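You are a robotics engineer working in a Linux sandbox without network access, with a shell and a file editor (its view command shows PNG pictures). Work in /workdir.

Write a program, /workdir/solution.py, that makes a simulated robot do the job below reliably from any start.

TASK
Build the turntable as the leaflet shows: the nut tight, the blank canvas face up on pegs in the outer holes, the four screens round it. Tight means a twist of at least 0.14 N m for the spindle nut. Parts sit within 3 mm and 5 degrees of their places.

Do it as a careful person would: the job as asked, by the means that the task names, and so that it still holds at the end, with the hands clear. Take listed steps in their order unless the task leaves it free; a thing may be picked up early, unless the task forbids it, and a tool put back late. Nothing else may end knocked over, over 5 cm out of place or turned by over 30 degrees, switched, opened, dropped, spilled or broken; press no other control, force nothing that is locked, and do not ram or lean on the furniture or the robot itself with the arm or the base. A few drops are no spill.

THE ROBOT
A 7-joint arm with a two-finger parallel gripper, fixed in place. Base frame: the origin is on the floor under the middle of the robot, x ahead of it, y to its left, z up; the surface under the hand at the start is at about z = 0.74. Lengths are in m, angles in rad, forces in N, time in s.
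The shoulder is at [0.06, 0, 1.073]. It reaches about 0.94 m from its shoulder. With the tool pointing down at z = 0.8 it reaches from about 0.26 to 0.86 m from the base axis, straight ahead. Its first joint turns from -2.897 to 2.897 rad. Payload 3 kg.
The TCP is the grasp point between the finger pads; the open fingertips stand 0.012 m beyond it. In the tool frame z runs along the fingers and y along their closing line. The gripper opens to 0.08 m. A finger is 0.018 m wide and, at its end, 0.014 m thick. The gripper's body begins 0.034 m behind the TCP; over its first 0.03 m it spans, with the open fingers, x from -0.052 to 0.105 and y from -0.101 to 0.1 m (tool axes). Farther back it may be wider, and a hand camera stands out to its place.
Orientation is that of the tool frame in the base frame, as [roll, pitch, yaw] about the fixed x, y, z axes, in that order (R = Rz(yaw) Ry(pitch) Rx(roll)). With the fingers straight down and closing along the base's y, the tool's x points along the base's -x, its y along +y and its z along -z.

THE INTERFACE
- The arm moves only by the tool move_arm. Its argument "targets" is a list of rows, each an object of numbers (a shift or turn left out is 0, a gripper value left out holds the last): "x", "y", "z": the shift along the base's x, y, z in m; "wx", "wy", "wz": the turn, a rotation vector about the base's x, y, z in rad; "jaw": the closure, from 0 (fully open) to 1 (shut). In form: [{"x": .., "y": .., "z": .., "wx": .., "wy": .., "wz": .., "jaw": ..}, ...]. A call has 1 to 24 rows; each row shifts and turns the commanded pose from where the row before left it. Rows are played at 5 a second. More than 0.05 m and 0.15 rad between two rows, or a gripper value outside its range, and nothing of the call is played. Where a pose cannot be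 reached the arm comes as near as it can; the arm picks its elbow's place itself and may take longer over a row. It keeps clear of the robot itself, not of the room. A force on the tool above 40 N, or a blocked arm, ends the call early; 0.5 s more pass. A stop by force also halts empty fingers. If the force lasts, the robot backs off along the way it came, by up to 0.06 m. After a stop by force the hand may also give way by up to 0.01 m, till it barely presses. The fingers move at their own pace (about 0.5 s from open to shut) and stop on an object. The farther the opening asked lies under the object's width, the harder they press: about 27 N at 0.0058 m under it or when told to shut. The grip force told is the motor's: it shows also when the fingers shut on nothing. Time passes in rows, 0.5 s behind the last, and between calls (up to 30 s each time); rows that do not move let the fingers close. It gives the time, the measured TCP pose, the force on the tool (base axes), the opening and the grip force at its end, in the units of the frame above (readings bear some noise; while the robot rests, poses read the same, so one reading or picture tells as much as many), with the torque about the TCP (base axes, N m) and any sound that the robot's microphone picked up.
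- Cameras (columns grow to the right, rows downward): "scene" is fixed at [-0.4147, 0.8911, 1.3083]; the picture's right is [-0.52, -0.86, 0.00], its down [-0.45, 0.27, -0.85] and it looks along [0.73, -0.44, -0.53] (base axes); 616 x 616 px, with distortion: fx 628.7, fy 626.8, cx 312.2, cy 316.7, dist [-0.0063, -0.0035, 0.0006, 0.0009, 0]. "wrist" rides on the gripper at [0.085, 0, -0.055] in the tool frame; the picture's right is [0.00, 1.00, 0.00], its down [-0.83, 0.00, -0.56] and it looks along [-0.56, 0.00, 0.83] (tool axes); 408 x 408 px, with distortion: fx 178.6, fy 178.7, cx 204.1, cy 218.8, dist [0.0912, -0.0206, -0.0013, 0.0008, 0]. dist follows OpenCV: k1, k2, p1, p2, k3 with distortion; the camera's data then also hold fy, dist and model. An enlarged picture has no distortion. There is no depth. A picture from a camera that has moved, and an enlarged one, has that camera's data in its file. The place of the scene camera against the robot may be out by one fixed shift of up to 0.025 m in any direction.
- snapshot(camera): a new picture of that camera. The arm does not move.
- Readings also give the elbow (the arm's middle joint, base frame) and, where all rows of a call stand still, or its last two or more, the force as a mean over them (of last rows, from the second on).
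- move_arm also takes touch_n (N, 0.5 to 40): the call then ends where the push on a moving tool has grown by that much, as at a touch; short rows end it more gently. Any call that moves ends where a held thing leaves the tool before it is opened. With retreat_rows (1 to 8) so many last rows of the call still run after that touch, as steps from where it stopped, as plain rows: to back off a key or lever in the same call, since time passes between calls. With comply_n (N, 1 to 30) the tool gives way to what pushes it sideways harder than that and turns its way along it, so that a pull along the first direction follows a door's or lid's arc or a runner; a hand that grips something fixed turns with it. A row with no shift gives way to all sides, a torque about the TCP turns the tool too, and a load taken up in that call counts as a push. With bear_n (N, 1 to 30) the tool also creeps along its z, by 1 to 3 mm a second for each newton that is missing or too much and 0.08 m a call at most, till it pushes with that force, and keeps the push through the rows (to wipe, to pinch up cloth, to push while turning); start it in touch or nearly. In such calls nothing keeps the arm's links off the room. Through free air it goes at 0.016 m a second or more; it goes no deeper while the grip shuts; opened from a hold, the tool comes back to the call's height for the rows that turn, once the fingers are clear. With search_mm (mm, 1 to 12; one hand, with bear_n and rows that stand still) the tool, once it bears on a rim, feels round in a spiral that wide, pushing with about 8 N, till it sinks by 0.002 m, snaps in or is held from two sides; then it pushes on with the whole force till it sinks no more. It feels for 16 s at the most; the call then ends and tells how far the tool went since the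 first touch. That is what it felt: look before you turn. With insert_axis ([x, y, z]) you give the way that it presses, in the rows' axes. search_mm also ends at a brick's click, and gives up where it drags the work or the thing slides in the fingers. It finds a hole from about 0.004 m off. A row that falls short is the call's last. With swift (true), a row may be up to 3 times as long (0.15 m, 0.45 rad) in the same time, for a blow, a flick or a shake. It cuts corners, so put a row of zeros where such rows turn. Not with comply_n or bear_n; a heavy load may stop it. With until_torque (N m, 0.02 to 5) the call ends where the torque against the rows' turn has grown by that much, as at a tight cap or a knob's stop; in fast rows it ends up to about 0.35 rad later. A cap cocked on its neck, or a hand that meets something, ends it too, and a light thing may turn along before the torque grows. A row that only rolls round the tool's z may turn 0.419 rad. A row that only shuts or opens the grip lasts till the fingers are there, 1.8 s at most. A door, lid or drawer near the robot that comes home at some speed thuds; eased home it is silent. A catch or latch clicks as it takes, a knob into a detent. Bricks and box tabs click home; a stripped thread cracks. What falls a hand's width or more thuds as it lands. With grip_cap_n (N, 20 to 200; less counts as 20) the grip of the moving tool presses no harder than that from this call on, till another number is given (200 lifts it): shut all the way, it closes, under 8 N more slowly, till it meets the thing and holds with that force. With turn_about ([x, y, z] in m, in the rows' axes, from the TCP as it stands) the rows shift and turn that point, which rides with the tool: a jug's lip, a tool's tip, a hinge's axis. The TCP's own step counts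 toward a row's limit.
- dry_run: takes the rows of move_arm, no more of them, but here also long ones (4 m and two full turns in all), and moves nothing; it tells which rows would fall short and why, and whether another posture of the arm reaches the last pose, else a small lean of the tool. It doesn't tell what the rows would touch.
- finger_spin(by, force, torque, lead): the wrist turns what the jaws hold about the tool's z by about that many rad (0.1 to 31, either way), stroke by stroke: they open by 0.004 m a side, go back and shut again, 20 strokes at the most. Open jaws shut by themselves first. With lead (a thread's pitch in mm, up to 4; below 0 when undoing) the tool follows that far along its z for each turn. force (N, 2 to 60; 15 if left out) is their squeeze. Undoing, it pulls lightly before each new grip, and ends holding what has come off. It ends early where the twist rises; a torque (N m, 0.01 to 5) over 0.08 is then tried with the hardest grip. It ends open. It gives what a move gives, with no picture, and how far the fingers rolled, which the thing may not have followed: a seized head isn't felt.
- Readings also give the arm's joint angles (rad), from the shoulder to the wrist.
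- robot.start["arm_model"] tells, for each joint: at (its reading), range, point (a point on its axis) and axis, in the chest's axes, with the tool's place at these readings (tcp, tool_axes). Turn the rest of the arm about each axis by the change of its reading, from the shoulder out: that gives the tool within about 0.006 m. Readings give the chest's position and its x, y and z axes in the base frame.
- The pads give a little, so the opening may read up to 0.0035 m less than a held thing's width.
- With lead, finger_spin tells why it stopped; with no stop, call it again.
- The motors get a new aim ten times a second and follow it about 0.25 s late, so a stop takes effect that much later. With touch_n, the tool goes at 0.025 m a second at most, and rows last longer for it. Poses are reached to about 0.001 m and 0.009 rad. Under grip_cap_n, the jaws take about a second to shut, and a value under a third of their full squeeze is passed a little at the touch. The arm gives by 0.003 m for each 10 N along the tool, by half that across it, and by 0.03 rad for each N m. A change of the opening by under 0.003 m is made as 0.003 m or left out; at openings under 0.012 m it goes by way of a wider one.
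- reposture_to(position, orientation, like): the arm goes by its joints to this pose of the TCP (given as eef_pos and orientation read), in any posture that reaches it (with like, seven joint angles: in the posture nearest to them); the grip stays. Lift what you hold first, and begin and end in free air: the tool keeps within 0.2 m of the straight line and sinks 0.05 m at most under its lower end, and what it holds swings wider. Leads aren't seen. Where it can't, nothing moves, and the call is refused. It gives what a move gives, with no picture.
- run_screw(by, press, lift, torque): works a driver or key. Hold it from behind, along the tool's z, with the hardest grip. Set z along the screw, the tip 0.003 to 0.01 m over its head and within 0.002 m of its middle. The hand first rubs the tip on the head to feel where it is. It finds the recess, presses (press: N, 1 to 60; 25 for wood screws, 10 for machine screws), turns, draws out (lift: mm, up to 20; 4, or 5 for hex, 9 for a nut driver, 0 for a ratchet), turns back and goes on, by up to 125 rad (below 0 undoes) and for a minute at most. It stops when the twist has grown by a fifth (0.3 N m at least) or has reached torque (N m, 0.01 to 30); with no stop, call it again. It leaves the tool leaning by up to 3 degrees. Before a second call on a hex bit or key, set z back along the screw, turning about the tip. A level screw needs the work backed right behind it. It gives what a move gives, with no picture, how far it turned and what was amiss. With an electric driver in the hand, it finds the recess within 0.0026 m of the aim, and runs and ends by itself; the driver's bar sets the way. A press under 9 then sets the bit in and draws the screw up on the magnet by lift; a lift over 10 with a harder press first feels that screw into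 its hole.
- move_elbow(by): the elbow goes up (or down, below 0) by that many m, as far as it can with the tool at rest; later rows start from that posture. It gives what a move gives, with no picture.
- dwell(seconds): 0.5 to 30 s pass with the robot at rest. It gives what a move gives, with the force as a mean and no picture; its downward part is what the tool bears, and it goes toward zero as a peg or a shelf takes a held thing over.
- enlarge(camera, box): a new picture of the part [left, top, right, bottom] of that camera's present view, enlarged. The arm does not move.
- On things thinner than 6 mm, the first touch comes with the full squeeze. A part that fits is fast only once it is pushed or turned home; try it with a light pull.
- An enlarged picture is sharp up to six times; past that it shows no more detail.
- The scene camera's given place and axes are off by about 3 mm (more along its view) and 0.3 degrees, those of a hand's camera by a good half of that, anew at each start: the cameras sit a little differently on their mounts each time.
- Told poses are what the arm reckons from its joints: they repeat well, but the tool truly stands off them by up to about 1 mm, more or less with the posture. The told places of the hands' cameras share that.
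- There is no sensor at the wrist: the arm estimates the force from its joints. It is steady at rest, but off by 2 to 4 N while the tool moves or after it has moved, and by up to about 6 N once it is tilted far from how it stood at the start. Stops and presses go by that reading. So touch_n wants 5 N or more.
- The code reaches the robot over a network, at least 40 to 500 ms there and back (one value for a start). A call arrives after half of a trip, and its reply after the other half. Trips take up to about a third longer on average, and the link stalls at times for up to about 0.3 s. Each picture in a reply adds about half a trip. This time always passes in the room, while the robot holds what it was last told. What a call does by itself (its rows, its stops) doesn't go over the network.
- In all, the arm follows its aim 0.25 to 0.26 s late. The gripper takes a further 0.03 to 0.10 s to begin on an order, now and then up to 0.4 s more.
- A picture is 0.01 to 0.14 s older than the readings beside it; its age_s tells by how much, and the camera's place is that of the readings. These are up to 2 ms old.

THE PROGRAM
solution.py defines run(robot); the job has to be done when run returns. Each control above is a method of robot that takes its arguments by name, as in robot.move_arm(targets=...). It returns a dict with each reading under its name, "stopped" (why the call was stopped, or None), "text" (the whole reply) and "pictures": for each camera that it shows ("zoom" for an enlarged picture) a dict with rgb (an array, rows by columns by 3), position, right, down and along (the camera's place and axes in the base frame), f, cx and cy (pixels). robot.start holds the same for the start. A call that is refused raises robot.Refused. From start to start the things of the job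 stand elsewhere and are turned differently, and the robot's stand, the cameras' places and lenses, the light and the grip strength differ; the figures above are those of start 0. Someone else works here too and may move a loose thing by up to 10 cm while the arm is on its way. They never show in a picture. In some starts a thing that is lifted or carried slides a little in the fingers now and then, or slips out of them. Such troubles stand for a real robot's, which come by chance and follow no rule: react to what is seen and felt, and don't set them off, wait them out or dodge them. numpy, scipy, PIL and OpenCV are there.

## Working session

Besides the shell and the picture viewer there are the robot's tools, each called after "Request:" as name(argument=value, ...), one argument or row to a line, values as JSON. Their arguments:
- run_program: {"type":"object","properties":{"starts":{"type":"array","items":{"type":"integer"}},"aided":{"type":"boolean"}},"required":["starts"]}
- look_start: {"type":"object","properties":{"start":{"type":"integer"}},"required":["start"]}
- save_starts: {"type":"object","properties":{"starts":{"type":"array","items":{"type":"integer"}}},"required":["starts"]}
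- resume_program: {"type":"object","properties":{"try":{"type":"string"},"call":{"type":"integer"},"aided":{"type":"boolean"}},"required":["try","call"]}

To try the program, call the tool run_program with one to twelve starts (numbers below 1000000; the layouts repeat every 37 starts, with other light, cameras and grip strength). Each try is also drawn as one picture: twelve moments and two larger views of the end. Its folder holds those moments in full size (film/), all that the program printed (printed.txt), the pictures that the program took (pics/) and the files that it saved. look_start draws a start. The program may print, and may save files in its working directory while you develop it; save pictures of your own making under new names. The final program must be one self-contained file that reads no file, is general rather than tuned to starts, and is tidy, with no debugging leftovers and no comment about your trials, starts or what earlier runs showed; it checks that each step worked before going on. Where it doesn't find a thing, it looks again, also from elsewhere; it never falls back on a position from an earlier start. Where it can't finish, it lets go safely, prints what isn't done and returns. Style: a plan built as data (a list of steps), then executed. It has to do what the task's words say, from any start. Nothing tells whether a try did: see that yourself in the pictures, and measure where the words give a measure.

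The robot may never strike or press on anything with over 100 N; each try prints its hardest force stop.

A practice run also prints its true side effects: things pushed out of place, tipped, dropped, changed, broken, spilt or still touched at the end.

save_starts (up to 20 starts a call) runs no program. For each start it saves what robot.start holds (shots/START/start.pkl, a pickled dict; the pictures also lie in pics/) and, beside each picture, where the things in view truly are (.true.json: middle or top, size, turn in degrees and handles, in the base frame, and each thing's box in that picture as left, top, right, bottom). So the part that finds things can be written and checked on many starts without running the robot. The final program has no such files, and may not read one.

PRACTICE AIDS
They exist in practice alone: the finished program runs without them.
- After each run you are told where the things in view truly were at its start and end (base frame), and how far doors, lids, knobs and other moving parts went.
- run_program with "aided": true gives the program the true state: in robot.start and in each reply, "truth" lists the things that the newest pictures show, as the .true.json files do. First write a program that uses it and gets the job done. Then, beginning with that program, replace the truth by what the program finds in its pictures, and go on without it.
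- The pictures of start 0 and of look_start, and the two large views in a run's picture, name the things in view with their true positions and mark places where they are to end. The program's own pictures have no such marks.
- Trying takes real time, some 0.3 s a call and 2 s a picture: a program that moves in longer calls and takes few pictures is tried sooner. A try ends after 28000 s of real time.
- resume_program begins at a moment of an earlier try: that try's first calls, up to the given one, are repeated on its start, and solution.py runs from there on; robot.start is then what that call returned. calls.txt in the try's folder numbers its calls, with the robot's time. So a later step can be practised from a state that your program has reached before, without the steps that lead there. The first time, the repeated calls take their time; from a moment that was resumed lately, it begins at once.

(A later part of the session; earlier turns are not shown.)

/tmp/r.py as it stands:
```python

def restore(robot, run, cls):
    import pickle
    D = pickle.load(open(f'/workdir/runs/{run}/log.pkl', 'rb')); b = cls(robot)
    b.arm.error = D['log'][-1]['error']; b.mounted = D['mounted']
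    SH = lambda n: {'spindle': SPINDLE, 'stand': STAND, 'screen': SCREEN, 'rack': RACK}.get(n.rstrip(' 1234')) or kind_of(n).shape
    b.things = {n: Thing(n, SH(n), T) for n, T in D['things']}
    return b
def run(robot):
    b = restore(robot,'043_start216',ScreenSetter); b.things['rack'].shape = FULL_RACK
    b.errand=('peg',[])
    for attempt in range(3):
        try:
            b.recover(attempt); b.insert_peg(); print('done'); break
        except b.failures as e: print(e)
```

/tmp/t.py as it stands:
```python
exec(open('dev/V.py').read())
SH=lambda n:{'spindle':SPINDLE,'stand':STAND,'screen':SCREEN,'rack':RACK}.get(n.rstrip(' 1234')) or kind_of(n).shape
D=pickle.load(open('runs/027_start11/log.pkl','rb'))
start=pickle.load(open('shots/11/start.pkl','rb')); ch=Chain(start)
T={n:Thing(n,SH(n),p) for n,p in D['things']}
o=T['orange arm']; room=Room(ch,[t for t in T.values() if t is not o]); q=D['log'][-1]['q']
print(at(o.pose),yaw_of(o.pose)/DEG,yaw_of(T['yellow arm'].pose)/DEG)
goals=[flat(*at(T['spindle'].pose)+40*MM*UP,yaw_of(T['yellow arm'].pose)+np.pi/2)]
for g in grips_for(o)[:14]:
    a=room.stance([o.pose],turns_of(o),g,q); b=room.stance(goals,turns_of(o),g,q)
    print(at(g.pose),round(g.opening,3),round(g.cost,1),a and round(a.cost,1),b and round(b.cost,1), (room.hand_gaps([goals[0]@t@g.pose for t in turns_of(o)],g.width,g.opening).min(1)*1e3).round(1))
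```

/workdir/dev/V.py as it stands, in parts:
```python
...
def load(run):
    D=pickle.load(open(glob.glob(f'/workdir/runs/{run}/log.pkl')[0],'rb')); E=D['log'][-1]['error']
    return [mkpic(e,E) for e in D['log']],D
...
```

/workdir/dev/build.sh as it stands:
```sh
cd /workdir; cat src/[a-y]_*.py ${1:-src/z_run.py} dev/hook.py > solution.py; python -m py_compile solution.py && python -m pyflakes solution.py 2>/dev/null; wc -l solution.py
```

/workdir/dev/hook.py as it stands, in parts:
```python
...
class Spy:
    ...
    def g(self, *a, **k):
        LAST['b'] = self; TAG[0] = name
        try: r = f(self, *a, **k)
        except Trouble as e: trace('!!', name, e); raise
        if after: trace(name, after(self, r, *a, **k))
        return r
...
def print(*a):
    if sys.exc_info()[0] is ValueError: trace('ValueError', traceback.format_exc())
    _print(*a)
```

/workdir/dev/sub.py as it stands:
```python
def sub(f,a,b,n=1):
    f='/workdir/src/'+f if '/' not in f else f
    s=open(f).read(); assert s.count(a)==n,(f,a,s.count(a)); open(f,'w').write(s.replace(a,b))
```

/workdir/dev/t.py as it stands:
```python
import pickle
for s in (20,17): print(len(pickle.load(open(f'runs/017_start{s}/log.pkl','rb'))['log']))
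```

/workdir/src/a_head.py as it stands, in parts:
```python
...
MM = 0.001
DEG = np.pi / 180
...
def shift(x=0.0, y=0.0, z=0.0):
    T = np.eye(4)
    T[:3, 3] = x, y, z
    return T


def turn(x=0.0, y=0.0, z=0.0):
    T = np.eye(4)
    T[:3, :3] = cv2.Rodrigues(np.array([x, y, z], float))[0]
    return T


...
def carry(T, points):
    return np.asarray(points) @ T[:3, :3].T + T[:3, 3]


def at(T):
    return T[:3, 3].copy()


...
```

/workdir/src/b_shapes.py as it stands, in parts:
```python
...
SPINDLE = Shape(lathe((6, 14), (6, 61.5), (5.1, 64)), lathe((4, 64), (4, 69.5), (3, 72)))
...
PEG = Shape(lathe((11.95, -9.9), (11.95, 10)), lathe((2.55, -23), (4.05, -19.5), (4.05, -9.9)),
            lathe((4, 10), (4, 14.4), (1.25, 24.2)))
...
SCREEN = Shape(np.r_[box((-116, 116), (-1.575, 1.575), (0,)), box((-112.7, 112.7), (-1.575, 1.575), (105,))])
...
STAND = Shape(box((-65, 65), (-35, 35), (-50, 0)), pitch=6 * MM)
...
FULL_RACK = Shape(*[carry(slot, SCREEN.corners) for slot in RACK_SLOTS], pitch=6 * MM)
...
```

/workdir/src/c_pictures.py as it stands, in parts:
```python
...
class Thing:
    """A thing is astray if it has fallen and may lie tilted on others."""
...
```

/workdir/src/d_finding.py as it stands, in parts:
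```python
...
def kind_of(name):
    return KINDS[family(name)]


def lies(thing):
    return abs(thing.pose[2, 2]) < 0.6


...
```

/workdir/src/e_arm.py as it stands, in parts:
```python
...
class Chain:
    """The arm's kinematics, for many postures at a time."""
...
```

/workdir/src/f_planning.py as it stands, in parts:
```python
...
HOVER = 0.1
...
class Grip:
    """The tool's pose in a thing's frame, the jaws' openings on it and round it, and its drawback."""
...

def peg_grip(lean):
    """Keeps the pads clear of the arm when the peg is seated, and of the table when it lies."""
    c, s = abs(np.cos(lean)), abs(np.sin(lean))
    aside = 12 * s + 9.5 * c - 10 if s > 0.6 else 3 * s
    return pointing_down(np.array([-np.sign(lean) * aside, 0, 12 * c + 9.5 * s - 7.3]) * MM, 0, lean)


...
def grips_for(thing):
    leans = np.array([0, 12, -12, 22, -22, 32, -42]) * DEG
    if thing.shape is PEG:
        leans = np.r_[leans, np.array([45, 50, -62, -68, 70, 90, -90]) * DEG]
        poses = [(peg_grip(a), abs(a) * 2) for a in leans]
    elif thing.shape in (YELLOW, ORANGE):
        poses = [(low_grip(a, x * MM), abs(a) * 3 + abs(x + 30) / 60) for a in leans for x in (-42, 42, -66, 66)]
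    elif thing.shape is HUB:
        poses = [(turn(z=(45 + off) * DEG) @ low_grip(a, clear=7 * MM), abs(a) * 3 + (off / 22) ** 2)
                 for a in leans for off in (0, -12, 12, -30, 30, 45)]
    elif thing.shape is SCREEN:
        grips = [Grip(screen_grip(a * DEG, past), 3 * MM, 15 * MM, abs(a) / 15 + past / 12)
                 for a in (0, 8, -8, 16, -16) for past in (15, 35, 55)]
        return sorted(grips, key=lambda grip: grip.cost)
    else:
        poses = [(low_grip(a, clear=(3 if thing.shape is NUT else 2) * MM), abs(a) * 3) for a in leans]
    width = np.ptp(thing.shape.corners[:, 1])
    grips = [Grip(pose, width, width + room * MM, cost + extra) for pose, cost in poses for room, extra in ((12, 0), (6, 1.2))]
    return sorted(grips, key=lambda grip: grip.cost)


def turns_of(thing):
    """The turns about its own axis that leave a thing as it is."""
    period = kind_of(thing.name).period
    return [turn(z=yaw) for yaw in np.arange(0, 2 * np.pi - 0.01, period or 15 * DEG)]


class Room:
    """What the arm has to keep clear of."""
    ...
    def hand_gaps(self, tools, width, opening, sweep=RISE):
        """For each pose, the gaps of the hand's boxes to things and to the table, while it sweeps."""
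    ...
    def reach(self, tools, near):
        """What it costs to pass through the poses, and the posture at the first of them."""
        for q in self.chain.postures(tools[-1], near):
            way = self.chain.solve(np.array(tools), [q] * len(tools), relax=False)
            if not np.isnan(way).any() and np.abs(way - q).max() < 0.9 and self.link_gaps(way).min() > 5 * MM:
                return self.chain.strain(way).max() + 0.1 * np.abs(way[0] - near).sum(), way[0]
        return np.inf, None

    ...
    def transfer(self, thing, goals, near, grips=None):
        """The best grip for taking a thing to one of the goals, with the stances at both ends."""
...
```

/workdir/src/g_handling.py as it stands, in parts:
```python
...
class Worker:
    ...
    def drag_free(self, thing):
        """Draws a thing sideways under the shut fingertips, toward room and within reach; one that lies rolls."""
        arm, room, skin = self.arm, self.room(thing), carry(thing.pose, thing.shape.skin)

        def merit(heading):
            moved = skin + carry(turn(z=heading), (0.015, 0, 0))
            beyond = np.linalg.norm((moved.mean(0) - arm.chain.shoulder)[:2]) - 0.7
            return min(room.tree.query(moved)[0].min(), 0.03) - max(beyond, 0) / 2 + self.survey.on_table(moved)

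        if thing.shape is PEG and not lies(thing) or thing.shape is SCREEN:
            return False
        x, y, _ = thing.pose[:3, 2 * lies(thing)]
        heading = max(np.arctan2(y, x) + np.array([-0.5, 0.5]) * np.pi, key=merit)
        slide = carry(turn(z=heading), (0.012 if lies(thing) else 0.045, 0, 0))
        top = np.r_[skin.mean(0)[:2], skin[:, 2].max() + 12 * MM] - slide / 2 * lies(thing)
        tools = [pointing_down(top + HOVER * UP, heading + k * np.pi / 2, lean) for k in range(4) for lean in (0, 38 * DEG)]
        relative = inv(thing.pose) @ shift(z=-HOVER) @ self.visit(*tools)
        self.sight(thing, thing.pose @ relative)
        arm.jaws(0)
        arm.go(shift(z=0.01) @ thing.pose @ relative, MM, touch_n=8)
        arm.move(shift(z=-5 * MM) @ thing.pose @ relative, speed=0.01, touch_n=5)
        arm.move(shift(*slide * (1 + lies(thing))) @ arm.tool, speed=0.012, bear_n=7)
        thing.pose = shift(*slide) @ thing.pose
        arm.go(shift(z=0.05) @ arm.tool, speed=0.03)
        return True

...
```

```bash
cd /workdir && grep -v -E "measure_base|follow" runs/047_start216/trace.txt | cut -c1-250; sed -n 30,135p src/d_finding.py
```

```text
 863.5 c35 look_over_table leaflet[0.835 0.09 ] holder[ 0.758 -0.309] rack[0.647 0.412] stand[0.647 0.245] canvas[0.647 0.245] peg 4(L)[ 0.811 -0.382]
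 886.9 c48 sight peg 4 p29 sh 0.73 d [ 0.9  0.7 -0.2] [ 0.  -0.   0.4] at [ 0.8105 -0.3813  0.7518] | true-est [ 0.6 -1.1  0.2] tilt 90
 886.9 c48 sight peg 4 p29 sh 0.73 d [ 0.9  0.7 -0.1] [ 0.  -0.   0.4] at [ 0.8105 -0.3813  0.7519] | true-est [ 0.6 -1.1  0.1] tilt 90
 888.6 c50 sight peg 4 p30 sh 0.79 d [-0.  -0.2 -0.2] [-0.  -0.  -0.2] at [ 0.8108 -0.3814  0.7518] | true-est [ 0.4 -1.   0.2] tilt 90
 888.6 c50 sight peg 4 p30 sh 0.79 d [-0.  -0.2 -0.2] [-0.  -0.  -0.2] at [ 0.8108 -0.3814  0.7518] | true-est [ 0.4 -1.   0.2] tilt 90
 888.6 c50 sight peg 4 p30 sh 0.75 d [-0.   0.3 -0. ] [-0.  -0.   0.1] at [ 0.8105 -0.3813  0.752 ] | true-est [ 0.7 -1.1  0. ] tilt 90
 894.9 c53     move_arm {'stopped': 'stopped in row 9: the force on the tool changed by as much a'} tcp [ 0.8057 -0.3792  0.7772] F [-0.7, 1.8, 0.8] w 0.0
 903.1 c58 sight peg 4 p31 sh 0.08 d [0.1 0.2 0. ] [ 0.  -0.   0.9] at [ 0.8218 -0.3846  0.752 ] | true-est [-30.7  10.2  -0. ] tilt 90
 903.1 c58 sight peg 4 p31 sh 0.09 d [-0.2  4.8  0. ] [-0.   0.   4.1] at [ 0.8173 -0.3839  0.752 ] | true-est [-26.2   9.5  -0. ] tilt 90
 924.9 c93 look_over_table leaflet[0.835 0.09 ] holder[ 0.758 -0.309] rack[0.647 0.412] stand[0.647 0.245] canvas[0.647 0.245] peg 4(L)[ 0.791 -0.374]
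 960.8 c106 sight peg 4 p61 sh 0.84 d [-0.3 -0.7  0. ] [ 0.   0.  -2.7] at [ 0.7905 -0.3739  0.752 ] | true-est [ 0.5 -0.5 -0. ] tilt 90
 960.8 c106 sight peg 4 p61 sh 0.84 d [-0.3 -0.7  0. ] [-0.   0.  -2.7] at [ 0.7905 -0.3739  0.752 ] | true-est [ 0.5 -0.5 -0. ] tilt 90
 962.6 c108 sight peg 4 p62 sh 0.86 d [ 0.3 -0.3 -0.1] [ 0.  -0.   0.1] at [ 0.7909 -0.3736  0.7519] | true-est [ 0.1 -0.8  0.1] tilt 90
 962.6 c108 sight peg 4 p62 sh 0.87 d [ 0.3 -0.3 -0.1] [ 0.  -0.   0.1] at [ 0.7908 -0.3737  0.7519] | true-est [ 0.2 -0.7  0.1] tilt 90
 962.6 c108 sight peg 4 p62 sh 0.82 d [-0.1  0.2  0. ] [ 0.  -0.  -0.2] at [ 0.7906 -0.3738  0.752 ] | true-est [ 0.5 -0.6 -0. ] tilt 90
 968.8 c111     move_arm {'stopped': 'stopped in row 8: the force on the tool changed by as much a'} tcp [ 0.7851 -0.3733  0.7767] F [-0.9, 0.7, -0.9] w 0.0
 976.5 c116 sight peg 4 p63 sh 0.25 d [-0.2  0.1  0. ] [-0.  -0.  -1.1] at [ 0.8025 -0.3743  0.752 ] | true-est [-7.4 -0.1 -0. ] tilt 90
 976.5 c116 sight peg 4 p63 sh 0.71 d [ 0.1  8.1 -0.2] [-0.  -0.   0.1] at [ 0.7945 -0.3737  0.7518] | true-est [ 0.5 -0.7  0.2] tilt 90
 978.3 c118 sight peg 4 p64 sh 0.85 d [ 0.  -0.2 -0.3] [-0.  -0.  -0.2] at [ 0.7947 -0.3737  0.7517] | true-est [ 0.3 -0.7  0.3] tilt 90
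 978.3 c118 sight peg 4 p64 sh 0.85 d [ 0.  -0.2 -0.3] [-0.  -0.  -0.2] at [ 0.7947 -0.3737  0.7517] | true-est [ 0.3 -0.7  0.3] tilt 90
 978.3 c118 sight peg 4 p64 sh 0.78 d [-0.   0.1 -0.3] [-0.  -0.   0.1] at [ 0.7946 -0.3737  0.7517] | true-est [ 0.4 -0.7  0.3] tilt 90
 984.3 c121     move_arm {'stopped': 'stopped in row 8: the force on the tool changed by as much a'} tcp [ 0.7892 -0.3728  0.7772] F [-2.1, 2.0, 0.0] w 0.0
 992.0 c126 sight peg 4 p65 sh 0.20 d [0.3 0.8 0. ] [ 0.   0.  -0.5] at [ 0.8058 -0.3742  0.752 ] | true-est [-13.8  -0.2  -0. ] tilt 90
 992.0 c126 sight peg 4 p65 sh 0.22 d [-0.7  8.1 -0. ] [-0.   0.  -1.9] at [ 0.7984 -0.3744  0.752 ] | true-est [-6.4 -0.   0. ] tilt 90
1014.2 c160 look_over_table leaflet[0.835 0.09 ] holder[ 0.758 -0.309] rack[0.647 0.412] stand[0.647 0.245] canvas[0.647 0.245] peg 4(L)[ 0.792 -0.374]
1044.8 c173 sight peg 4 p95 sh 0.83 d [ 0.5  0.1 -0.3] [-0.  -0.  -1.8] at [ 0.7913 -0.3736  0.7517] | true-est [ 0.7 -0.8  0.3] tilt 90
1044.8 c173 sight peg 4 p95 sh 0.82 d [ 0.5  0.1 -0.3] [-0.  -0.  -1.8] at [ 0.7913 -0.3736  0.7517] | true-est [ 0.7 -0.8  0.3] tilt 90
1046.5 c175 sight peg 4 p96 sh 0.86 d [ 0.  -0.1 -0.5] [ 0.  -0.  -0.1] at [ 0.7915 -0.3735  0.7515] | true-est [ 0.5 -0.9  0.5] tilt 90
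1046.5 c175 sight peg 4 p96 sh 0.86 d [ 0.  -0.1 -0.5] [ 0.  -0.  -0.1] at [ 0.7915 -0.3735  0.7515] | true-est [ 0.5 -0.9  0.5] tilt 90
1046.5 c175 sight peg 4 p96 sh 0.85 d [-0.  -0.1 -0.5] [ 0.  -0.   0.1] at [ 0.7915 -0.3735  0.7515] | true-est [ 0.5 -0.9  0.5] tilt 90
1052.6 c178     move_arm {'stopped': 'stopped in row 8: the force on the tool changed by as much a'} tcp [ 0.7859 -0.3728  0.7768] F [-3.0, 2.4, 1.6] w 0.0
1060.4 c183 sight peg 4 p97 sh 0.16 d [-0.4  0.5  0.1] [ 0.  -0.  -0.1] at [ 0.803  -0.3738  0.7521] | true-est [-13.   -0.6  -0.1] tilt 90
1060.4 c183 sight peg 4 p97 sh 0.24 d [0.1 4.2 0. ] [-0.  -0.   1.7] at [ 0.7993 -0.3735  0.752 ] | true-est [-9.3 -0.9 -0. ] tilt 90
1060.4 c183 cpu 51.963263084 rss 347
    level: float
    foot: float = 0.0


KINDS = {
    "base": Kind(BASE, "grey", np.pi / 2, 14 * MM),
    "canvas": Kind(CANVAS, "white", np.pi / 2, 17 * MM, 50 * MM),
    "leaflet": Kind(LEAFLET, "paper", 2 * np.pi, 0.0),
    "holder": Kind(HOLDER, "wood", np.pi, 4 * MM),
    "rack": Kind(FULL_RACK, "glass", np.pi, 105 * MM, 6 * MM),
    "screen": Kind(SCREEN, "glass", np.pi, 105 * MM, 6 * MM),
    "yellow arm": Kind(YELLOW, "yellow", np.pi, 12 * MM),
    "orange arm": Kind(ORANGE, "orange", np.pi, 12 * MM),
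    "hub": Kind(HUB, "blue", np.pi / 2, 14 * MM),
    "slide ring": Kind(RING, "white", 0, 10 * MM),
    "nut": Kind(NUT, "red", 0, 12 * MM),
    "collar": Kind(COLLAR, "brass", 0, 7 * MM),
    "peg": Kind(PEG, "black", 0, -3 * MM, 23 * MM),
}


def family(name):
    return name.rstrip(" 1234")


def kind_of(name):
    return KINDS[family(name)]


def lies(thing):
    return abs(thing.pose[2, 2]) < 0.6


def distance(thing, point):
    return np.linalg.norm(carry(thing.pose, thing.shape.skin) - point, axis=1).min()


def clashes(thing, other):
    """Whether a thing would take up much of the room of another."""
    middle = thing.shape.skin.mean(0)
    core = carry(inv(other.pose) @ thing.pose, middle + 0.8 * (thing.shape.skin[::3] - middle))
    twins = thing.shape is other.shape and np.linalg.norm(at(thing.pose) - at(other.pose)) < 18 * MM
    return twins or other.shape.hides(core, core + 1e-6).mean() > 0.5


def leeway(thing):
    """How far a thing that rests on something may be off."""
    height, tilt = (3 * MM, 0.1) if thing.astray else (0.5 * MM, 0)
    return np.r_[5 * MM, 5 * MM, height, tilt, tilt, 0.1 * bool(kind_of(thing.name).period or lies(thing))]


def fit_resting(thing, pictures, spread, others, **options):
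    """Fits a thing that keeps its height unless it is astray."""
    before = thing.pose
    share = fit(thing, pictures, spread, others, turn(z=yaw_of(before)), **options)
    if not thing.astray:
        thing.pose = moved_to(thing.pose, at(beneath(thing.pose, before)))
    return share


def resting_poses(kind, place, known):
    """The ways in which a thing may rest at a place."""
    if any(t.shape is BASE and np.abs(carry(inv(t.pose), at(place))[:2]).max() < 0.14 for t in known):
        place = shift(z=14 * MM) @ place
    if kind.shape is HUB:
        return [place @ turn(z=yaw) for yaw in np.arange(0, kind.period, 6 * DEG)]
    if kind.shape is not PEG:
        return [place]
    for holder in (t for t in known if t.shape is HOLDER):
        for hole in carry(holder.pose, HOLDER_HOLES):
            if np.linalg.norm((hole - at(place))[:2]) < 14 * MM:
                return [shift(*hole + 10 * MM * UP)]
    return [place, *[place @ flat(0, 0, -11 * MM, yaw) @ LYING for yaw in np.arange(0, np.pi, np.pi / 10)]]


def propped(shape, pose, ground, steps):
    """The pose raised, and tilted in ever finer steps, to lie as low as the ground lets it."""
    points, middle = shape.skin[::1 + len(shape.skin) // 500], shape.skin.mean(0)
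    for step in steps:
        pivot = shift(*carry(pose, middle))
        poses = [pivot @ turn(x, y) @ inv(pivot) @ pose for x, y in grid(*[np.arange(-3, 4) * step] * 2)]
        lifts = [(ground(skin) - skin[:, 2]).max() for skin in (carry(T, points) for T in poses)]
        pose = shift(z=min(lifts)) @ poses[np.argmin(lifts)]
    return pose


def fallen_poses(kind, place, ground):
    """The ways in which a thing may lie at a place after a fall."""
    poses = [] if kind.shape is PEG else [propped(kind.shape, pose, ground, np.array([12, 4, 1.3]) * DEG)
                                          for pose in resting_poses(kind, place, [])]
    if kind.shape in (PEG, RING, COLLAR):
        centred = shift(z=-kind.shape.corners[:, 2].mean())
        poses += [propped(kind.shape, place @ turn(z=yaw) @ LYING @ centred, ground, [0])
                  for yaw in np.arange(0, np.pi, np.pi / 10)]
    return poses


def search_steps(thing, pictures, within, blur):
    pixel = min((np.linalg.norm(at(thing.pose) - p.eye) / p.f for p in pictures), default=1)
    return np.linspace(-within, within, 2 * min(int(np.ceil(within / (pixel * blur))), 20) + 1)


def snap(thing, pictures, others=(), within=6 * MM, turning=0.0, blur=2.0):
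    """Moves the thing over the table to where its outline meets most edges."""
    steps, radius = search_steps(thing, pictures, within, blur), thing.shape.radius
    x, y, yaw = grid(steps, steps, search_steps(thing, pictures, turning * radius, blur) / radius).T
```

```bash
cd /workdir && PYTHONPATH=dev python - <<'E'
from sub import sub
sub('g_handling.py','''        slide = carry(turn(z=heading), (0.012 if lies(thing) else 0.045, 0, 0))
''','''        far, leans = (0.012, (0,)) if lies(thing) else (0.045, (0, 38 * DEG))
        slide = carry(turn(z=heading), (far, 0, 0))
''')
sub('g_handling.py','for k in range(4) for lean in (0, 38 * DEG)]','for k in range(4) for lean in leans]')
sub('f_planning.py','''def peg_grip(lean):
    """Keeps the pads clear of the arm when the peg is seated, and of the table when it lies."""
    c, s = abs(np.cos(lean)), abs(np.sin(lean))
    aside = 12 * s + 9.5 * c - 10 if s > 0.6 else 3 * s
''','''def peg_grip(lean, deep=10):
    """Keeps the pads clear of the arm when the peg is seated; from the side they reach so deep past its axis."""
    c, s = abs(np.cos(lean)), abs(np.sin(lean))
    aside = 12 * s + 9.5 * c - deep if s > 0.6 else 3 * s
''')
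sub('f_planning.py','''        poses = [(peg_grip(a), abs(a) * 2) for a in leans]
''','''        poses = [(peg_grip(a), abs(a) * 2) for a in leans] + [(peg_grip(a, 3), 9) for a in leans[-2:] if lies(thing)]
''')
E
cat > dev/t_c216.py <<'E'
exec(open('/workdir/dev/V.py').read())
D=pickle.load(open('runs/043_start216/log.pkl','rb'))
st=pickle.load(open('shots/216/start.pkl','rb')); ch=Chain(st)
SH = lambda n: {'spindle': SPINDLE, 'stand': STAND, 'screen': SCREEN, 'rack': FULL_RACK}.get(n.rstrip(' 1234')) or kind_of(n).shape
things={n: Thing(n, SH(n), T) for n, T in D['things']}
c=things['peg 4']; print(c.pose)
room=Room(ch,[t for t in things.values() if t is not c])
seat=things['orange arm'].pose@shift(0.08,0,.024)
if at(seat)[1]<0: seat=things['orange arm'].pose@shift(-0.08,0,.024)
t=time.time(); g,a,b=room.transfer(c,[seat],D['log'][-1]['q']); print(time.time()-t)
print(g.cost,g.opening,g.pose[:3,2],a.cost,a.posture,(a.pose@g.pose)[:3,2],b.cost,b.posture)
E
OMP_NUM_THREADS=1 python dev/t_c216.py; sh dev/build.sh /tmp/r.py
```

```text
[[ 0.      0.9577 -0.2877  0.811 ]
 [ 0.     -0.2877 -0.9577 -0.3824]
 [-1.     -0.     -0.      0.752 ]
 [ 0.      0.      0.      1.    ]]
2071 solution.pyTraceback (most recent call last):
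  File "/workdir/dev/t_c216.py", line 10, in <module>
    t=time.time(); g,a,b=room.transfer(c,[seat],D['log'][-1]['q']); print(time.time()-t)
                   ^^^^^
TypeError: cannot unpack non-iterable NoneType object
```

```bash
cd /workdir && head -9 dev/t_c216.py > /tmp/t.py && cat >> /tmp/t.py <<'E'
for g in grips_for(c)[-4:]:
    for T in turns_of(c):
        tool=c.pose@T@g.pose
        if tool[2,2]<-0.8:
            print(g.opening,tool[:3,2].round(2),(room.hand_gaps([tool],g.width,g.opening)*1e3).round(1),room.reach([shift(z=HOVER)@tool,tool],D['log'][-1]['q']), room.reach([tool],D['log'][-1]['q']))
E
OMP_NUM_THREADS=1 python /tmp/t.py
```

```text
[[ 0.      0.9577 -0.2877  0.811 ]
 [ 0.     -0.2877 -0.9577 -0.3824]
 [-1.     -0.     -0.      0.752 ]
 [ 0.      0.      0.      1.    ]]
0.0359 [ 0.  0. -1.] [[ 5.   6.4 11.5 32.  36.4 71.2 68.5 65. ]] (inf, None) (inf, None)
0.0359 [ 0.25 -0.07 -0.97] [[ 0.   0.   0.  12.2 27.1 58.3 50.3 47.1]] (np.float64(1.2766356018481406), array([-0.3923,  1.146 , -0.1758,  0.8775,  0.2604,  0.8778,  1.2759])) (np.float64(1.3220951761809456), array([-0.4184,  1.4046, -0.158 ,  0.657 ,  0.2575,  0.8352,  1.2885]))
0.0359 [ 0.48 -0.14 -0.87] [[-6.8  6.9  8.1 -3.1 39.2 66.5 55.6 46.9]] (np.float64(0.607728548157207), array([-0.3516,  1.0122, -0.1675,  1.2311,  0.4982,  0.4226,  1.0524])) (np.float64(0.6512378143247729), array([-0.3837,  1.2383, -0.1219,  1.0768,  0.5114,  0.3434,  1.0282]))
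0.0359 [-0.48  0.14 -0.87] [[-6.8  6.9  8.1 -3.1 39.2 66.5 55.6 46.9]] (inf, None) (inf, None)
0.0359 [-0.25  0.07 -0.97] [[ 0.7 16.8 21.1 25.9 45.5 77.  67.2 57.5]] (inf, None) (inf, None)
0.0359 [-0.48  0.14 -0.87] [[-6.8  6.9  8.1 -3.1 39.2 66.5 55.6 46.9]] (inf, None) (inf, None)
0.0359 [-0.25  0.07 -0.97] [[ 0.7 16.8 21.1 25.9 48.4 73.8 67.2 57.5]] (inf, None) (inf, None)
0.0359 [ 0.  0. -1.] [[ 5.   6.4 11.5 32.  45.2 64.5 63.6 65. ]] (inf, None) (inf, None)
0.0359 [ 0.25 -0.07 -0.97] [[ 0.   0.   0.  12.2 33.7 55.2 53.7 57.5]] (np.float64(1.1004298036848694), array([-0.4924,  1.1371,  0.0209,  0.8833,  0.0408,  0.8647, -1.7875])) (np.float64(1.1443230983761157), array([-0.4902,  1.3967,  0.022 ,  0.6646,  0.0396,  0.8239, -1.7913]))
0.0359 [ 0.48 -0.14 -0.87] [[-6.8  6.9  8.1 -3.1 39.2 66.5 55.6 46.9]] (np.float64(0.5986606957373483), array([-0.5369,  1.0007,  0.0836,  1.2528,  0.1033,  0.3789, -1.8751])) (np.float64(0.6468179811229617), array([-0.5349,  1.2301,  0.0918,  1.1016,  0.1013,  0.3018, -1.8946]))
0.029899999999999996 [ 0.  0. -1.] [[ 5.1  7.6 11.5 32.  36.4 71.2 68.5 65. ]] (inf, None) (inf, None)
0.029899999999999996 [ 0.25 -0.07 -0.97] [[ 2.   1.4  0.  12.2 27.1 58.3 50.3 47.1]] (np.float64(1.2766356018481406), array([-0.3923,  1.146 , -0.1758,  0.8775,  0.2604,  0.8778,  1.2759])) (np.float64(1.3220951761809456), array([-0.4184,  1.4046, -0.158 ,  0.657 ,  0.2575,  0.8352,  1.2885]))
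0.029899999999999996 [ 0.48 -0.14 -0.87] [[-5.3  8.4  9.6 -3.1 39.2 66.5 55.6 46.9]] (np.float64(0.607728548157207), array([-0.3516,  1.0122, -0.1675,  1.2311,  0.4982,  0.4226,  1.0524])) (np.float64(0.6512378143247729), array([-0.3837,  1.2383, -0.1219,  1.0768,  0.5114,  0.3434,  1.0282]))
0.029899999999999996 [-0.48  0.14 -0.87] [[-5.3  8.4  9.6 -3.1 39.2 66.5 55.6 46.9]] (inf, None) (inf, None)
0.029899999999999996 [-0.25  0.07 -0.97] [[10.2 17.5 21.9 25.9 45.5 77.  67.2 57.5]] (inf, None) (inf, None)
0.029899999999999996 [-0.48  0.14 -0.87] [[-5.3  8.4  9.6 -3.1 39.2 66.5 55.6 46.9]] (inf, None) (inf, None)
0.029899999999999996 [-0.25  0.07 -0.97] [[10.2 17.5 21.9 25.9 48.4 73.8 67.2 57.5]] (inf, None) (inf, None)
0.029899999999999996 [ 0.  0. -1.] [[ 5.1  7.6 11.5 32.  45.2 64.5 63.6 65. ]] (inf, None) (inf, None)
0.029899999999999996 [ 0.25 -0.07 -0.97] [[ 2.   1.4  0.  12.2 33.7 55.2 53.7 57.5]] (np.float64(1.1004298036848694), array([-0.4924,  1.1371,  0.0209,  0.8833,  0.0408,  0.8647, -1.7875])) (np.float64(1.1443230983761157), array([-0.4902,  1.3967,  0.022 ,  0.6646,  0.0396,  0.8239, -1.7913]))
0.029899999999999996 [ 0.48 -0.14 -0.87] [[-5.3  8.4  9.6 -3.1 39.2 66.5 55.6 46.9]] (np.float64(0.5986606957373483), array([-0.5369,  1.0007,  0.0836,  1.2528,  0.1033,  0.3789, -1.8751])) (np.float64(0.6468179811229617), array([-0.5349,  1.2301,  0.0918,  1.1016,  0.1013,  0.3018, -1.8946]))
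```

```bash
cd /workdir && cp /tmp/src_bak6/f_planning.py src/ && PYTHONPATH=dev python - <<'E'
from sub import sub
sub('f_planning.py','''for room, extra in ((12, 0), (6, 1.2))]
''','''for room, extra in ((12, 0), (6, 1.2))]
    if thing.shape is PEG and lies(thing):
        by_its_tips = shift(z=0.6 * MM) @ turn(x=np.pi / 2) @ shift(z=-7 * MM)
        grips.append(Grip(by_its_tips, 47 * MM, 59 * MM, 9))
''')
E
head -9 dev/t_c216.py > /tmp/t.py && cat >> /tmp/t.py <<'E'
t=time.time(); g,a,b=room.transfer(c,[c.pose],D['log'][-1]['q']); print(time.time()-t)
print(g.cost,g.opening,g.pose[:3,2],a.cost,a.posture,(a.pose@g.pose)[:3,2],b.cost,b.posture)
E
OMP_NUM_THREADS=1 python /tmp/t.py;  sh dev/build.sh /tmp/r.py; grep -n -A22 "^def find_in_hand" src/d_finding.py
```

```text
[[ 0.      0.9577 -0.2877  0.811 ]
 [ 0.     -0.2877 -0.9577 -0.3824]
 [-1.     -0.     -0.      0.752 ]
 [ 0.      0.      0.      1.    ]]
0.18555378913879395
9 0.059000000000000004 [ 0. -1.  0.] 2.101971521687971 [-0.6266  1.163   0.2905  0.8744 -0.2636  0.8765 -3.2481] [ 0.2479 -0.0745 -0.9659] 1.4416189827195 [-0.6324  1.1648  0.3025  0.8738 -0.2772  0.8779 -3.2435]
2074 solution.py
151:def find_in_hand(thing, picture):
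152-    """Moves a held thing to where it has slid between the pads; returns the share of edges that agree."""
153-    pads, expected, guesses = picture.tool @ shift(z=3 * MM), thing.pose, []
154-    moves = grid(search_steps(thing, [picture], 10 * MM, 3), (-0.4 * MM, 0, 0.4 * MM), np.arange(-3, 4) * MM, 0, 0, 0)
155-
156-    def likelihood(pose):
157-        slide = untwist(inv(pads) @ pose @ inv(expected) @ pads)
158-        pinched = (np.abs(carry(inv(pads) @ pose, thing.shape.skin)[:, ::2]) < 12 * MM).all(1).any()
159-        return pinched * max(1 - 0.4 * abs(slide[4]) - 4 * np.linalg.norm(slide[:3]), 0)
160-
161-    for depth, angle in grid(np.arange(-12, 25, 6) * MM, np.arange(-24, 25, 3) * DEG):
162-        guess = Thing(thing.name, thing.shape, pads @ shift(z=depth) @ turn(y=angle) @ inv(pads) @ expected)
163-        scores = scan(guess, [picture], moves, pads, blur=2.5)
164-        guess.pose = pads @ twist(moves[scores.argmax()]) @ inv(pads) @ guess.pose
165-        guesses.append((scores.max() * likelihood(guess.pose), guess))
166-    spread = np.array([20 * MM, MM, 20 * MM, 0.02, 0.3, 0.15 if thing.shape is HUB else 0.02])
167-    share = fit(thing, [picture], (0.3 * MM, MM, 0.3 * MM, 0.02, 0.002, 0.02), axes=pads, reaches=(3, 2, 2))
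168-    results = [(1.06 * agreement(thing, picture), share, thing.pose)]
169-    for _, guess in sorted(guesses, key=lambda entry: -entry[0])[:14]:
170-        share = fit(guess, [picture], spread, axes=pads, reaches=(6, 5, 4, 3, 2, 2))
171-        results.append((agreement(guess, picture) * likelihood(guess.pose), share, guess.pose))
172-    merit, share, thing.pose = max(results, key=lambda result: result[0])
173-    return share * (merit > 0)
```

Request:
resume_program(
  try="043_start216",
  call=553,
  aided=true,
)

```text
start 216: the program ran to its end; ended at 975 s after 108 calls; force stops 0; side effects: none; picture: runs/048_start216/film.png
truly, at the start (base frame, m): turntable base middle [0.635, -0.025, 0.776], turned 0.0 degrees; slide ring middle [0.573, -0.232, 0.746], turned -61.0 degrees; hub middle [0.663, -0.217, 0.756], turned -179.0 degrees; yellow arm middle [0.579, -0.331, 0.747], turned -21.0 degrees; orange arm middle [0.746, -0.528, 0.747], turned -7.0 degrees; brass collar middle [0.501, -0.503, 0.744], turned -168.0 degrees; canvas peg middle [0.498, -0.236, 0.763], turned 54.0 degrees; canvas peg middle [0.758, -0.283, 0.772], turned -90.0 degrees; canvas peg middle [0.758, -0.337, 0.772], turned -90.0 degrees; canvas peg middle [0.86, -0.391, 0.763], turned -136.0 degrees; blank canvas middle [0.648, 0.245, 0.798], turned -90.0 degrees; splash screen middle [0.648, 0.459, 0.799], turned 0.0 degrees; splash screen middle [0.648, 0.427, 0.799], turned 0.0 degrees; splash screen middle [0.648, 0.393, 0.799], turned 0.0 degrees; splash screen middle [0.648, 0.363, 0.799], turned 0.0 degrees; spindle nut middle [0.698, -0.449, 0.748], turned 157.0 degrees
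truly, at the end (base frame, m): turntable base middle [0.635, -0.025, 0.776], turned 0.0 degrees; slide ring middle [0.635, -0.025, 0.76], turned -46.0 degrees; hub middle [0.635, -0.025, 0.782], turned 179.0 degrees; yellow arm middle [0.634, -0.025, 0.787], turned -1.0 degrees; orange arm middle [0.635, -0.025, 0.787], turned 89.0 degrees; brass collar middle [0.635, -0.025, 0.798], turned 87.0 degrees; canvas peg middle [0.555, -0.024, 0.804], turned -7.0 degrees; canvas peg middle [0.714, -0.026, 0.804], turned -91.0 degrees; canvas peg middle [0.632, -0.105, 0.804], turned 7.0 degrees; canvas peg middle [0.637, 0.055, 0.804], turned 119.0 degrees; blank canvas middle [0.648, 0.245, 0.798], turned -90.0 degrees; splash screen middle [0.648, 0.459, 0.799], turned 0.0 degrees; splash screen middle [0.648, 0.427, 0.799], turned 0.0 degrees; splash screen middle [0.648, 0.393, 0.799], turned 0.0 degrees; splash screen middle [0.648, 0.363, 0.799], turned 0.0 degrees; spindle nut middle [0.635, -0.025, 0.812], turned -168.0 degrees
done
```

```bash
cd /workdir && grep -v -E "measure_base|follow|sight" runs/048_start216/trace.txt | cut -c1-200; cat src/i_canvas.py src/j_screens.py
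```

```text
 863.5 c35 look_over_table leaflet[0.835 0.09 ] holder[ 0.758 -0.309] rack[0.647 0.412] stand[0.647 0.245] canvas[0.647 0.245] peg 4(L)[ 0.811 -0.382]
 906.0 c60 see_load peg 4 p31 sh 0.71 d [0.3 0.3 0.1] [0.5 0.  0.4] at [ 0.8109 -0.3822  0.7814] | true-est [ 0.3 -0.2 -0.4] tilt 90
 906.0 c60 take peg 4 lean -180 cost 2.1 w 0.0462 F 26.4
 913.7 c65 see_load peg 4 p32 sh 0.77 d [0. 0. 0.] [-0.1 -0.  -0.3] at [ 0.5659 -0.4493  0.8112] | true-est [ 0.2 -0.1 -0.2] tilt 89
 915.9 c67 see_load peg 4 p33 sh 0.74 d [ 0. -0.  0.] [-0. -0.  0.] at [ 0.566  -0.4484  0.782 ] | true-est [ 0.2 -0.  -0. ] tilt 90
 920.6 c69     move_arm {'stopped': 'stopped in row 8: the force on the tool changed by as much a'} tcp [ 0.5622 -0.4487  0.758 ] F [-0.4, 0.5, 1.1] w 0.0462
 920.6 c69 lower left 0.5
 947.2 c88 see_load peg 4 p36 sh 0.80 d [0.3 0.3 0.1] [-0.1  0.4  0. ] at [ 0.5658 -0.4496  0.7819] | true-est [0.3 0.1 0.1] tilt 90
 947.2 c88 take peg 4 lean 45 cost 2.2 w 0.0229 F 27.5
 958.6 c94 see_load peg 4 p37 sh 0.68 d [1.6 0.  2.7] [ 0.1 -1.5 -0.1] at [0.6345 0.0557 0.8534] | true-est [0.5 0.3 0. ] tilt 1
 958.6 c95 aim orange arm p38 sh 0.60 d [-0.2  0.3  0. ] [ 0.   0.  -0.4] at [ 0.6336 -0.025   0.78  ] | true-est [ 0.4  0.  -0. ] tilt 0
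 958.6 c95 aim orange arm p38 sh 0.60 d [-0.2  0.3  0. ] [ 0.   0.  -0.4] at [ 0.6336 -0.025   0.78  ] | true-est [ 0.4  0.  -0. ] tilt 0
 961.4 c97 see_load peg 4 p39 sh 0.69 d [ 0.  0. -0.] [-0.  0.  0.] at [0.6346 0.0549 0.8271] | true-est [ 0.4  0.1 -0.7] tilt 0
 961.4 c98 aim orange arm p40 sh 0.63 d [-0.1 -0.2  0.2] [ 0.  0. -0.] at [ 0.6338 -0.0252  0.7802] | true-est [ 0.2  0.2 -0.2] tilt 0
 969.1 c103 lower left -1.6
 974.8 c108 sits peg 4 p41 sh 0.62 d [ 1.  -0.6  0.1] [-0.6 -0.6  0. ] at [0.6366 0.0542 0.8041] | true-est [ 0.4  0.8 -0.7] tilt 0
 974.8 c108 cpu 19.924841254 rss 275


# ---------------------------------------------------------------- the canvas

STAND_EDGE = shift(65 * MM), 19 * DEG


def side_grip(side):
    """The tool in the canvas's frame: from -x, beside the stand, and turned out to clear the base's posts."""
    tool = from_axes((0, side, 0), (0, 0, side), (1, 0, 0), (0, 0, 0))
    return flat(-64 * MM, side * 48.5 * MM, CANVAS_THICK / 2, side * 5 * DEG) @ tool


def peg_line(grip):
    """The line on which a tipped canvas touches the two pegs that are farthest from the hand."""
    return turn(z=-np.sign(grip[1, 3]) * np.pi / 4) @ shift(60.5 * MM), 21 * DEG


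def tipped(rest, hinge, share=1.0):
    """A canvas tipped from its rest by a share of the angle; a hinge is a frame and an angle about its y."""
    frame, angle = hinge
    return rest @ frame @ turn(y=share * angle) @ inv(frame)


def tipping(rest, hinge, grip, count=18):
    """The hand's poses and openings from beside a level canvas to a flat grip on the tipped one.

    The gripper's body is too wide for a level grip so near the table. So the hand comes in steeply,
    and flattens as its lower pad raises the canvas's edge.
    """
    below = -np.sign(grip[2, 1])

    def hand(share, drop=0.0, slack=2.5 * MM):
        pitch = (1 - share) * 45 * DEG
        opening = (CANVAS_THICK + 18 * MM * np.sin(pitch) + slack) / np.cos(pitch)
        heel = tipped(rest, hinge, share) @ grip @ shift(0, below * CANVAS_THICK / 2, -6 * MM)
        return shift(z=-drop) @ heel @ turn(x=-below * pitch) @ shift(0, -below * opening / 2, 6 * MM), opening

    under, wide = hand(0, 4 * MM, 12 * MM)
    outside = shift(*-28 * MM * rest[:3, 0]) @ under
    return [(outside, wide), (under, wide), hand(0, 2 * MM, 7 * MM), *map(hand, np.linspace(0, 1, count))]


class CanvasLayer(Builder):
    """Takes the canvas from its stand to the pegs."""

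    def way_cost(self, rest, hinge, grip, near):
        """What a tipping way costs, and the postures above its open and its shut end."""
        room, way = self.room(self.things["canvas"]), tipping(rest, hinge, grip, 4)
        tools = [shift(z=HOVER) @ way[0][0], *[tool for tool, _ in way], shift(z=HOVER) @ way[-1][0]]
        crowded = crowding(np.min([room.hand_gaps([tool], opening, opening, RISE[:1])[0] for tool, opening in way], axis=0))
        cost, posture = room.reach(tools, near) if np.isfinite(crowded) else (np.inf, None)
        return crowded + cost, posture

    def canvas_seat(self, quarters):
        return self.things["yellow arm"].pose @ flat(0, 0, 34 * MM, quarters * np.pi / 2)

    def plan_canvas(self):
        """The best way to take the canvas: its pose, the grip, the arm's posture and the side of the cross."""
        plans, near = [], self.arm.joints
        for grip in map(side_grip, (-1, 1)):
            puts = [self.way_cost(self.canvas_seat(k), peg_line(grip), grip, near)[0] for k in range(4)]
            for rest in (self.stand_pose() @ turn(z=k * np.pi) for k in range(2)):
                cost, posture = self.way_cost(rest, STAND_EDGE, grip, near)
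                plans.append((cost + min(puts), rest, grip, posture, np.argmin(puts)))
        cost, *plan = min(plans, key=lambda plan: plan[0])
        if np.isinf(cost):
            raise Trouble("there is no way to take the canvas")
        return plan

    def take_canvas(self, canvas, grip, posture):
        arm, (outside, opening) = self.arm, tipping(canvas.pose, STAND_EDGE, grip)[0]
        arm.jaws(opening)
        self.travel(posture)
        self.sight(canvas, outside)
        (outside, _), (under, _), *raising = tipping(canvas.pose, STAND_EDGE, grip)
        arm.go(outside, MM, touch_n=8)
        arm.go(under, MM, touch_n=8)
        arm.follow(raising, touch_n=15)
        arm.jaws(0, grip_cap_n=40)
        if not CANVAS_THICK / 2 < arm.width < CANVAS_THICK + 3 * MM:
            raise Trouble("the fingers did not get the canvas")
        self.load = Load(canvas, Grip(grip, arm.width, 0.02), canvas.pose)
        arm.go(shift(z=0.05) @ arm.tool, speed=0.05)

    def level_canvas(self, seat, hinge):
        """Sets the tipped canvas on its hinge line, lets it down and draws the fingers out."""
        arm, load = self.arm, self.load
        if self.lower(seat, 0, force=6) > 5 * MM:
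            raise Trouble("the canvas is held up")
        rest = seat @ inv(tipped(np.eye(4), hinge))
        (outside, _), *way = tipping(rest, hinge, load.grip.pose)
        self.unload(rest)
        arm.follow(way[::-1], touch_n=15)
        arm.go(outside, touch_n=8)
        arm.go(shift(z=0.07) @ arm.tool)

    def lay_canvas(self):
        seats = [self.canvas_seat(0)]
        arm, canvas = self.arm, self.need("canvas", seats)
        if self.arrived(canvas, seats, 8 * MM):
            return
        canvas.pose, grip, posture, quarters = self.plan_canvas()
        self.take_canvas(canvas, grip, posture)
        rest, hinge = self.canvas_seat(quarters), peg_line(grip)
        seat, posture = tipped(rest, hinge), self.way_cost(rest, hinge, grip, arm.joints)[1]
        stance = Stance(0, seat, arm.chain.solve(shift(z=HOVER) @ seat @ grip, posture)[0], 0)
        guide = self.things[("orange arm", "yellow arm")[quarters % 2]]
        self.level_canvas(self.bring(stance, 16 * MM, self.aim_by(guide, seat)), hinge)
        self.mounted.append("canvas")

    def put_back(self):
        load = self.load
        if load.thing.shape is not CANVAS:
            return super().put_back()
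        seat = tipped(load.source, STAND_EDGE)
        self.visit(shift(z=HOVER) @ seat @ load.grip.pose)
        self.arm.go(shift(z=0.02) @ seat @ load.grip.pose, FINE)
        return self.level_canvas(seat, STAND_EDGE)

    def nudge(self, side):
        """Pushes the canvas's -x side into line, with a finger on either side of the peg."""
        arm = self.arm
        tools = [side @ pointing_down((-84.1 * MM, 0, 16 * MM), heading) for heading in (0, np.pi)]
        back = shift(*-12 * MM * side[:3, 0])
        start = shift(z=-0.06) @ self.visit(*[shift(z=0.06) @ back @ tool for tool in tools])
        arm.go(start, FINE, touch_n=7)
        arm.move(inv(back) @ start, speed=0.02, touch_n=7)
        arm.go(back @ arm.tool)
        arm.go(shift(z=0.06) @ arm.tool)

    def centre_canvas(self):
        """The cones leave the canvas some play: pushes it to the middle unless it is there already."""
        def centred(within):
            self.measure_base()
            self.see_cross()
            return self.sits(self.things["canvas"], self.canvas_seat(0), play=7 * MM, within=within)

        self.arm.jaws(0.07)
        if not centred(1.4 * MM):
            for k in range(4):
                self.nudge(self.canvas_seat(k))
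            if not centred(2.2 * MM):
                raise Trouble("the canvas does not sit right")


# ---------------------------------------------------------------- the screens

BASE_SLOTS = [turn(z=k * np.pi / 2) @ shift(0, 124.2 * MM, 14 * MM) for k in range(4)]
POST_HEIGHT = 50 * MM


def board_warmth(pose, picture):
    """The screens look alike from slot to slot; the wood under them tells where the rack ends."""
    board = carry(pose, box(np.arange(-70, 71, 5), np.arange(-60, 61, 5), (0,)))
    red, _, blue = sample(picture.rgb, picture.project(board)[None])[0].T
    return np.log((red + 3) / (blue + 3)).mean()


class ScreenSetter(CanvasLayer):
    """Takes the screens from their rack to the slots of the base."""

    def find_screens(self):
        """Tells the screens in the rack apart, from close above it."""
        rack = self.need("rack")
        self.visit(*[rack.pose @ turn(z=a) @ pointing_down((x, 0, 0.2), 0) for a in (0, np.pi) for x in (-0.05, -0.1)])
        picture = self.arm.picture(corners(self.things.pop("rack")), 0.04)
        rack.pose = max((rack.pose @ shift(y=y * MM) for y in (-32, 0, 32)), key=lambda pose: board_warmth(pose, picture))
        snap(rack, [picture], (), 12 * MM, 3 * DEG, blur=3.5)
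        if fit_resting(rack, [picture], leeway(rack), ()) < 0.3:
            raise Trouble("the rack is not where it was")
        self.things["rack"] = replace(rack, shape=RACK)
        self.things.update({name: Thing(name, SCREEN, rack.pose @ slot) for name, slot in zip(SCREENS, RACK_SLOTS)})

    def aim_at_slot(self, seat):
        base = self.things["base"]
        relative = inv(base.pose) @ seat

        def aim(pictures):
            posts = carry(base.pose @ relative, grid((-0.124, 0.124), (0,), (0, POST_HEIGHT)))
            pictures += [self.picture(posts, 0.02), self.picture(posts[:2], 0.02)]
            self.locate(base, pictures, np.r_[1.5 * MM, 1.5 * MM, 0.4 * MM, 0, 0, 0.005],
                        3 * MM * (len(pictures) == 2))
            return base.pose @ relative
        return aim

    def set_screen(self, name):
        """Lowers a screen into free slots; one that left the fingers over its slots is only looked at."""
        base, screen = self.things["base"], self.need(name)
        standing = [at(self.things[other].pose) for other in SCREENS if other in self.mounted]
        seats = [base.pose @ slot for slot in BASE_SLOTS]
        seats = [seat for seat in seats if all(np.linalg.norm(at(seat) - other) > 0.05 for other in standing)]
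        home = self.things["rack"].pose @ RACK_SLOTS[SCREENS.index(name)]
        below = min([home, *seats], key=lambda seat: np.linalg.norm((at(seat) - at(screen.pose))[:2]))
        if self.load or below is home:
            screen.pose = home @ shift(np.clip(carry(inv(home), at(screen.pose))[0], -0.02, 0.02))
            stance = self.fetch(screen, seats)
            aim = self.aim_at_slot(stance.pose)
            self.release(self.seat(stance, POST_HEIGHT + 4 * MM, aim, beyond=8 * MM, short=12 * MM))
            self.arm.go(shift(*0.5 * (at(base.pose) - at(screen.pose))[:2], 0.04) @ self.arm.tool)
        else:
            screen.pose = below
            self.look_down(0.25)
        self.confirm(screen, play=2.5 * MM, within=5 * MM)

    def inspect(self):
        """Looks once more at the canvas and the screens, and takes the hand away."""
        self.arm.jaws(0.08)
        self.look_down(0.3)
        wrong = [name for name in ("canvas", *SCREENS)
                 if not self.sits(self.things[name], self.things[name].pose, play=2.5 * MM, within=5 * MM)]
        if wrong:
            raise Trouble("not seen in place: " + ", ".join(wrong))
```

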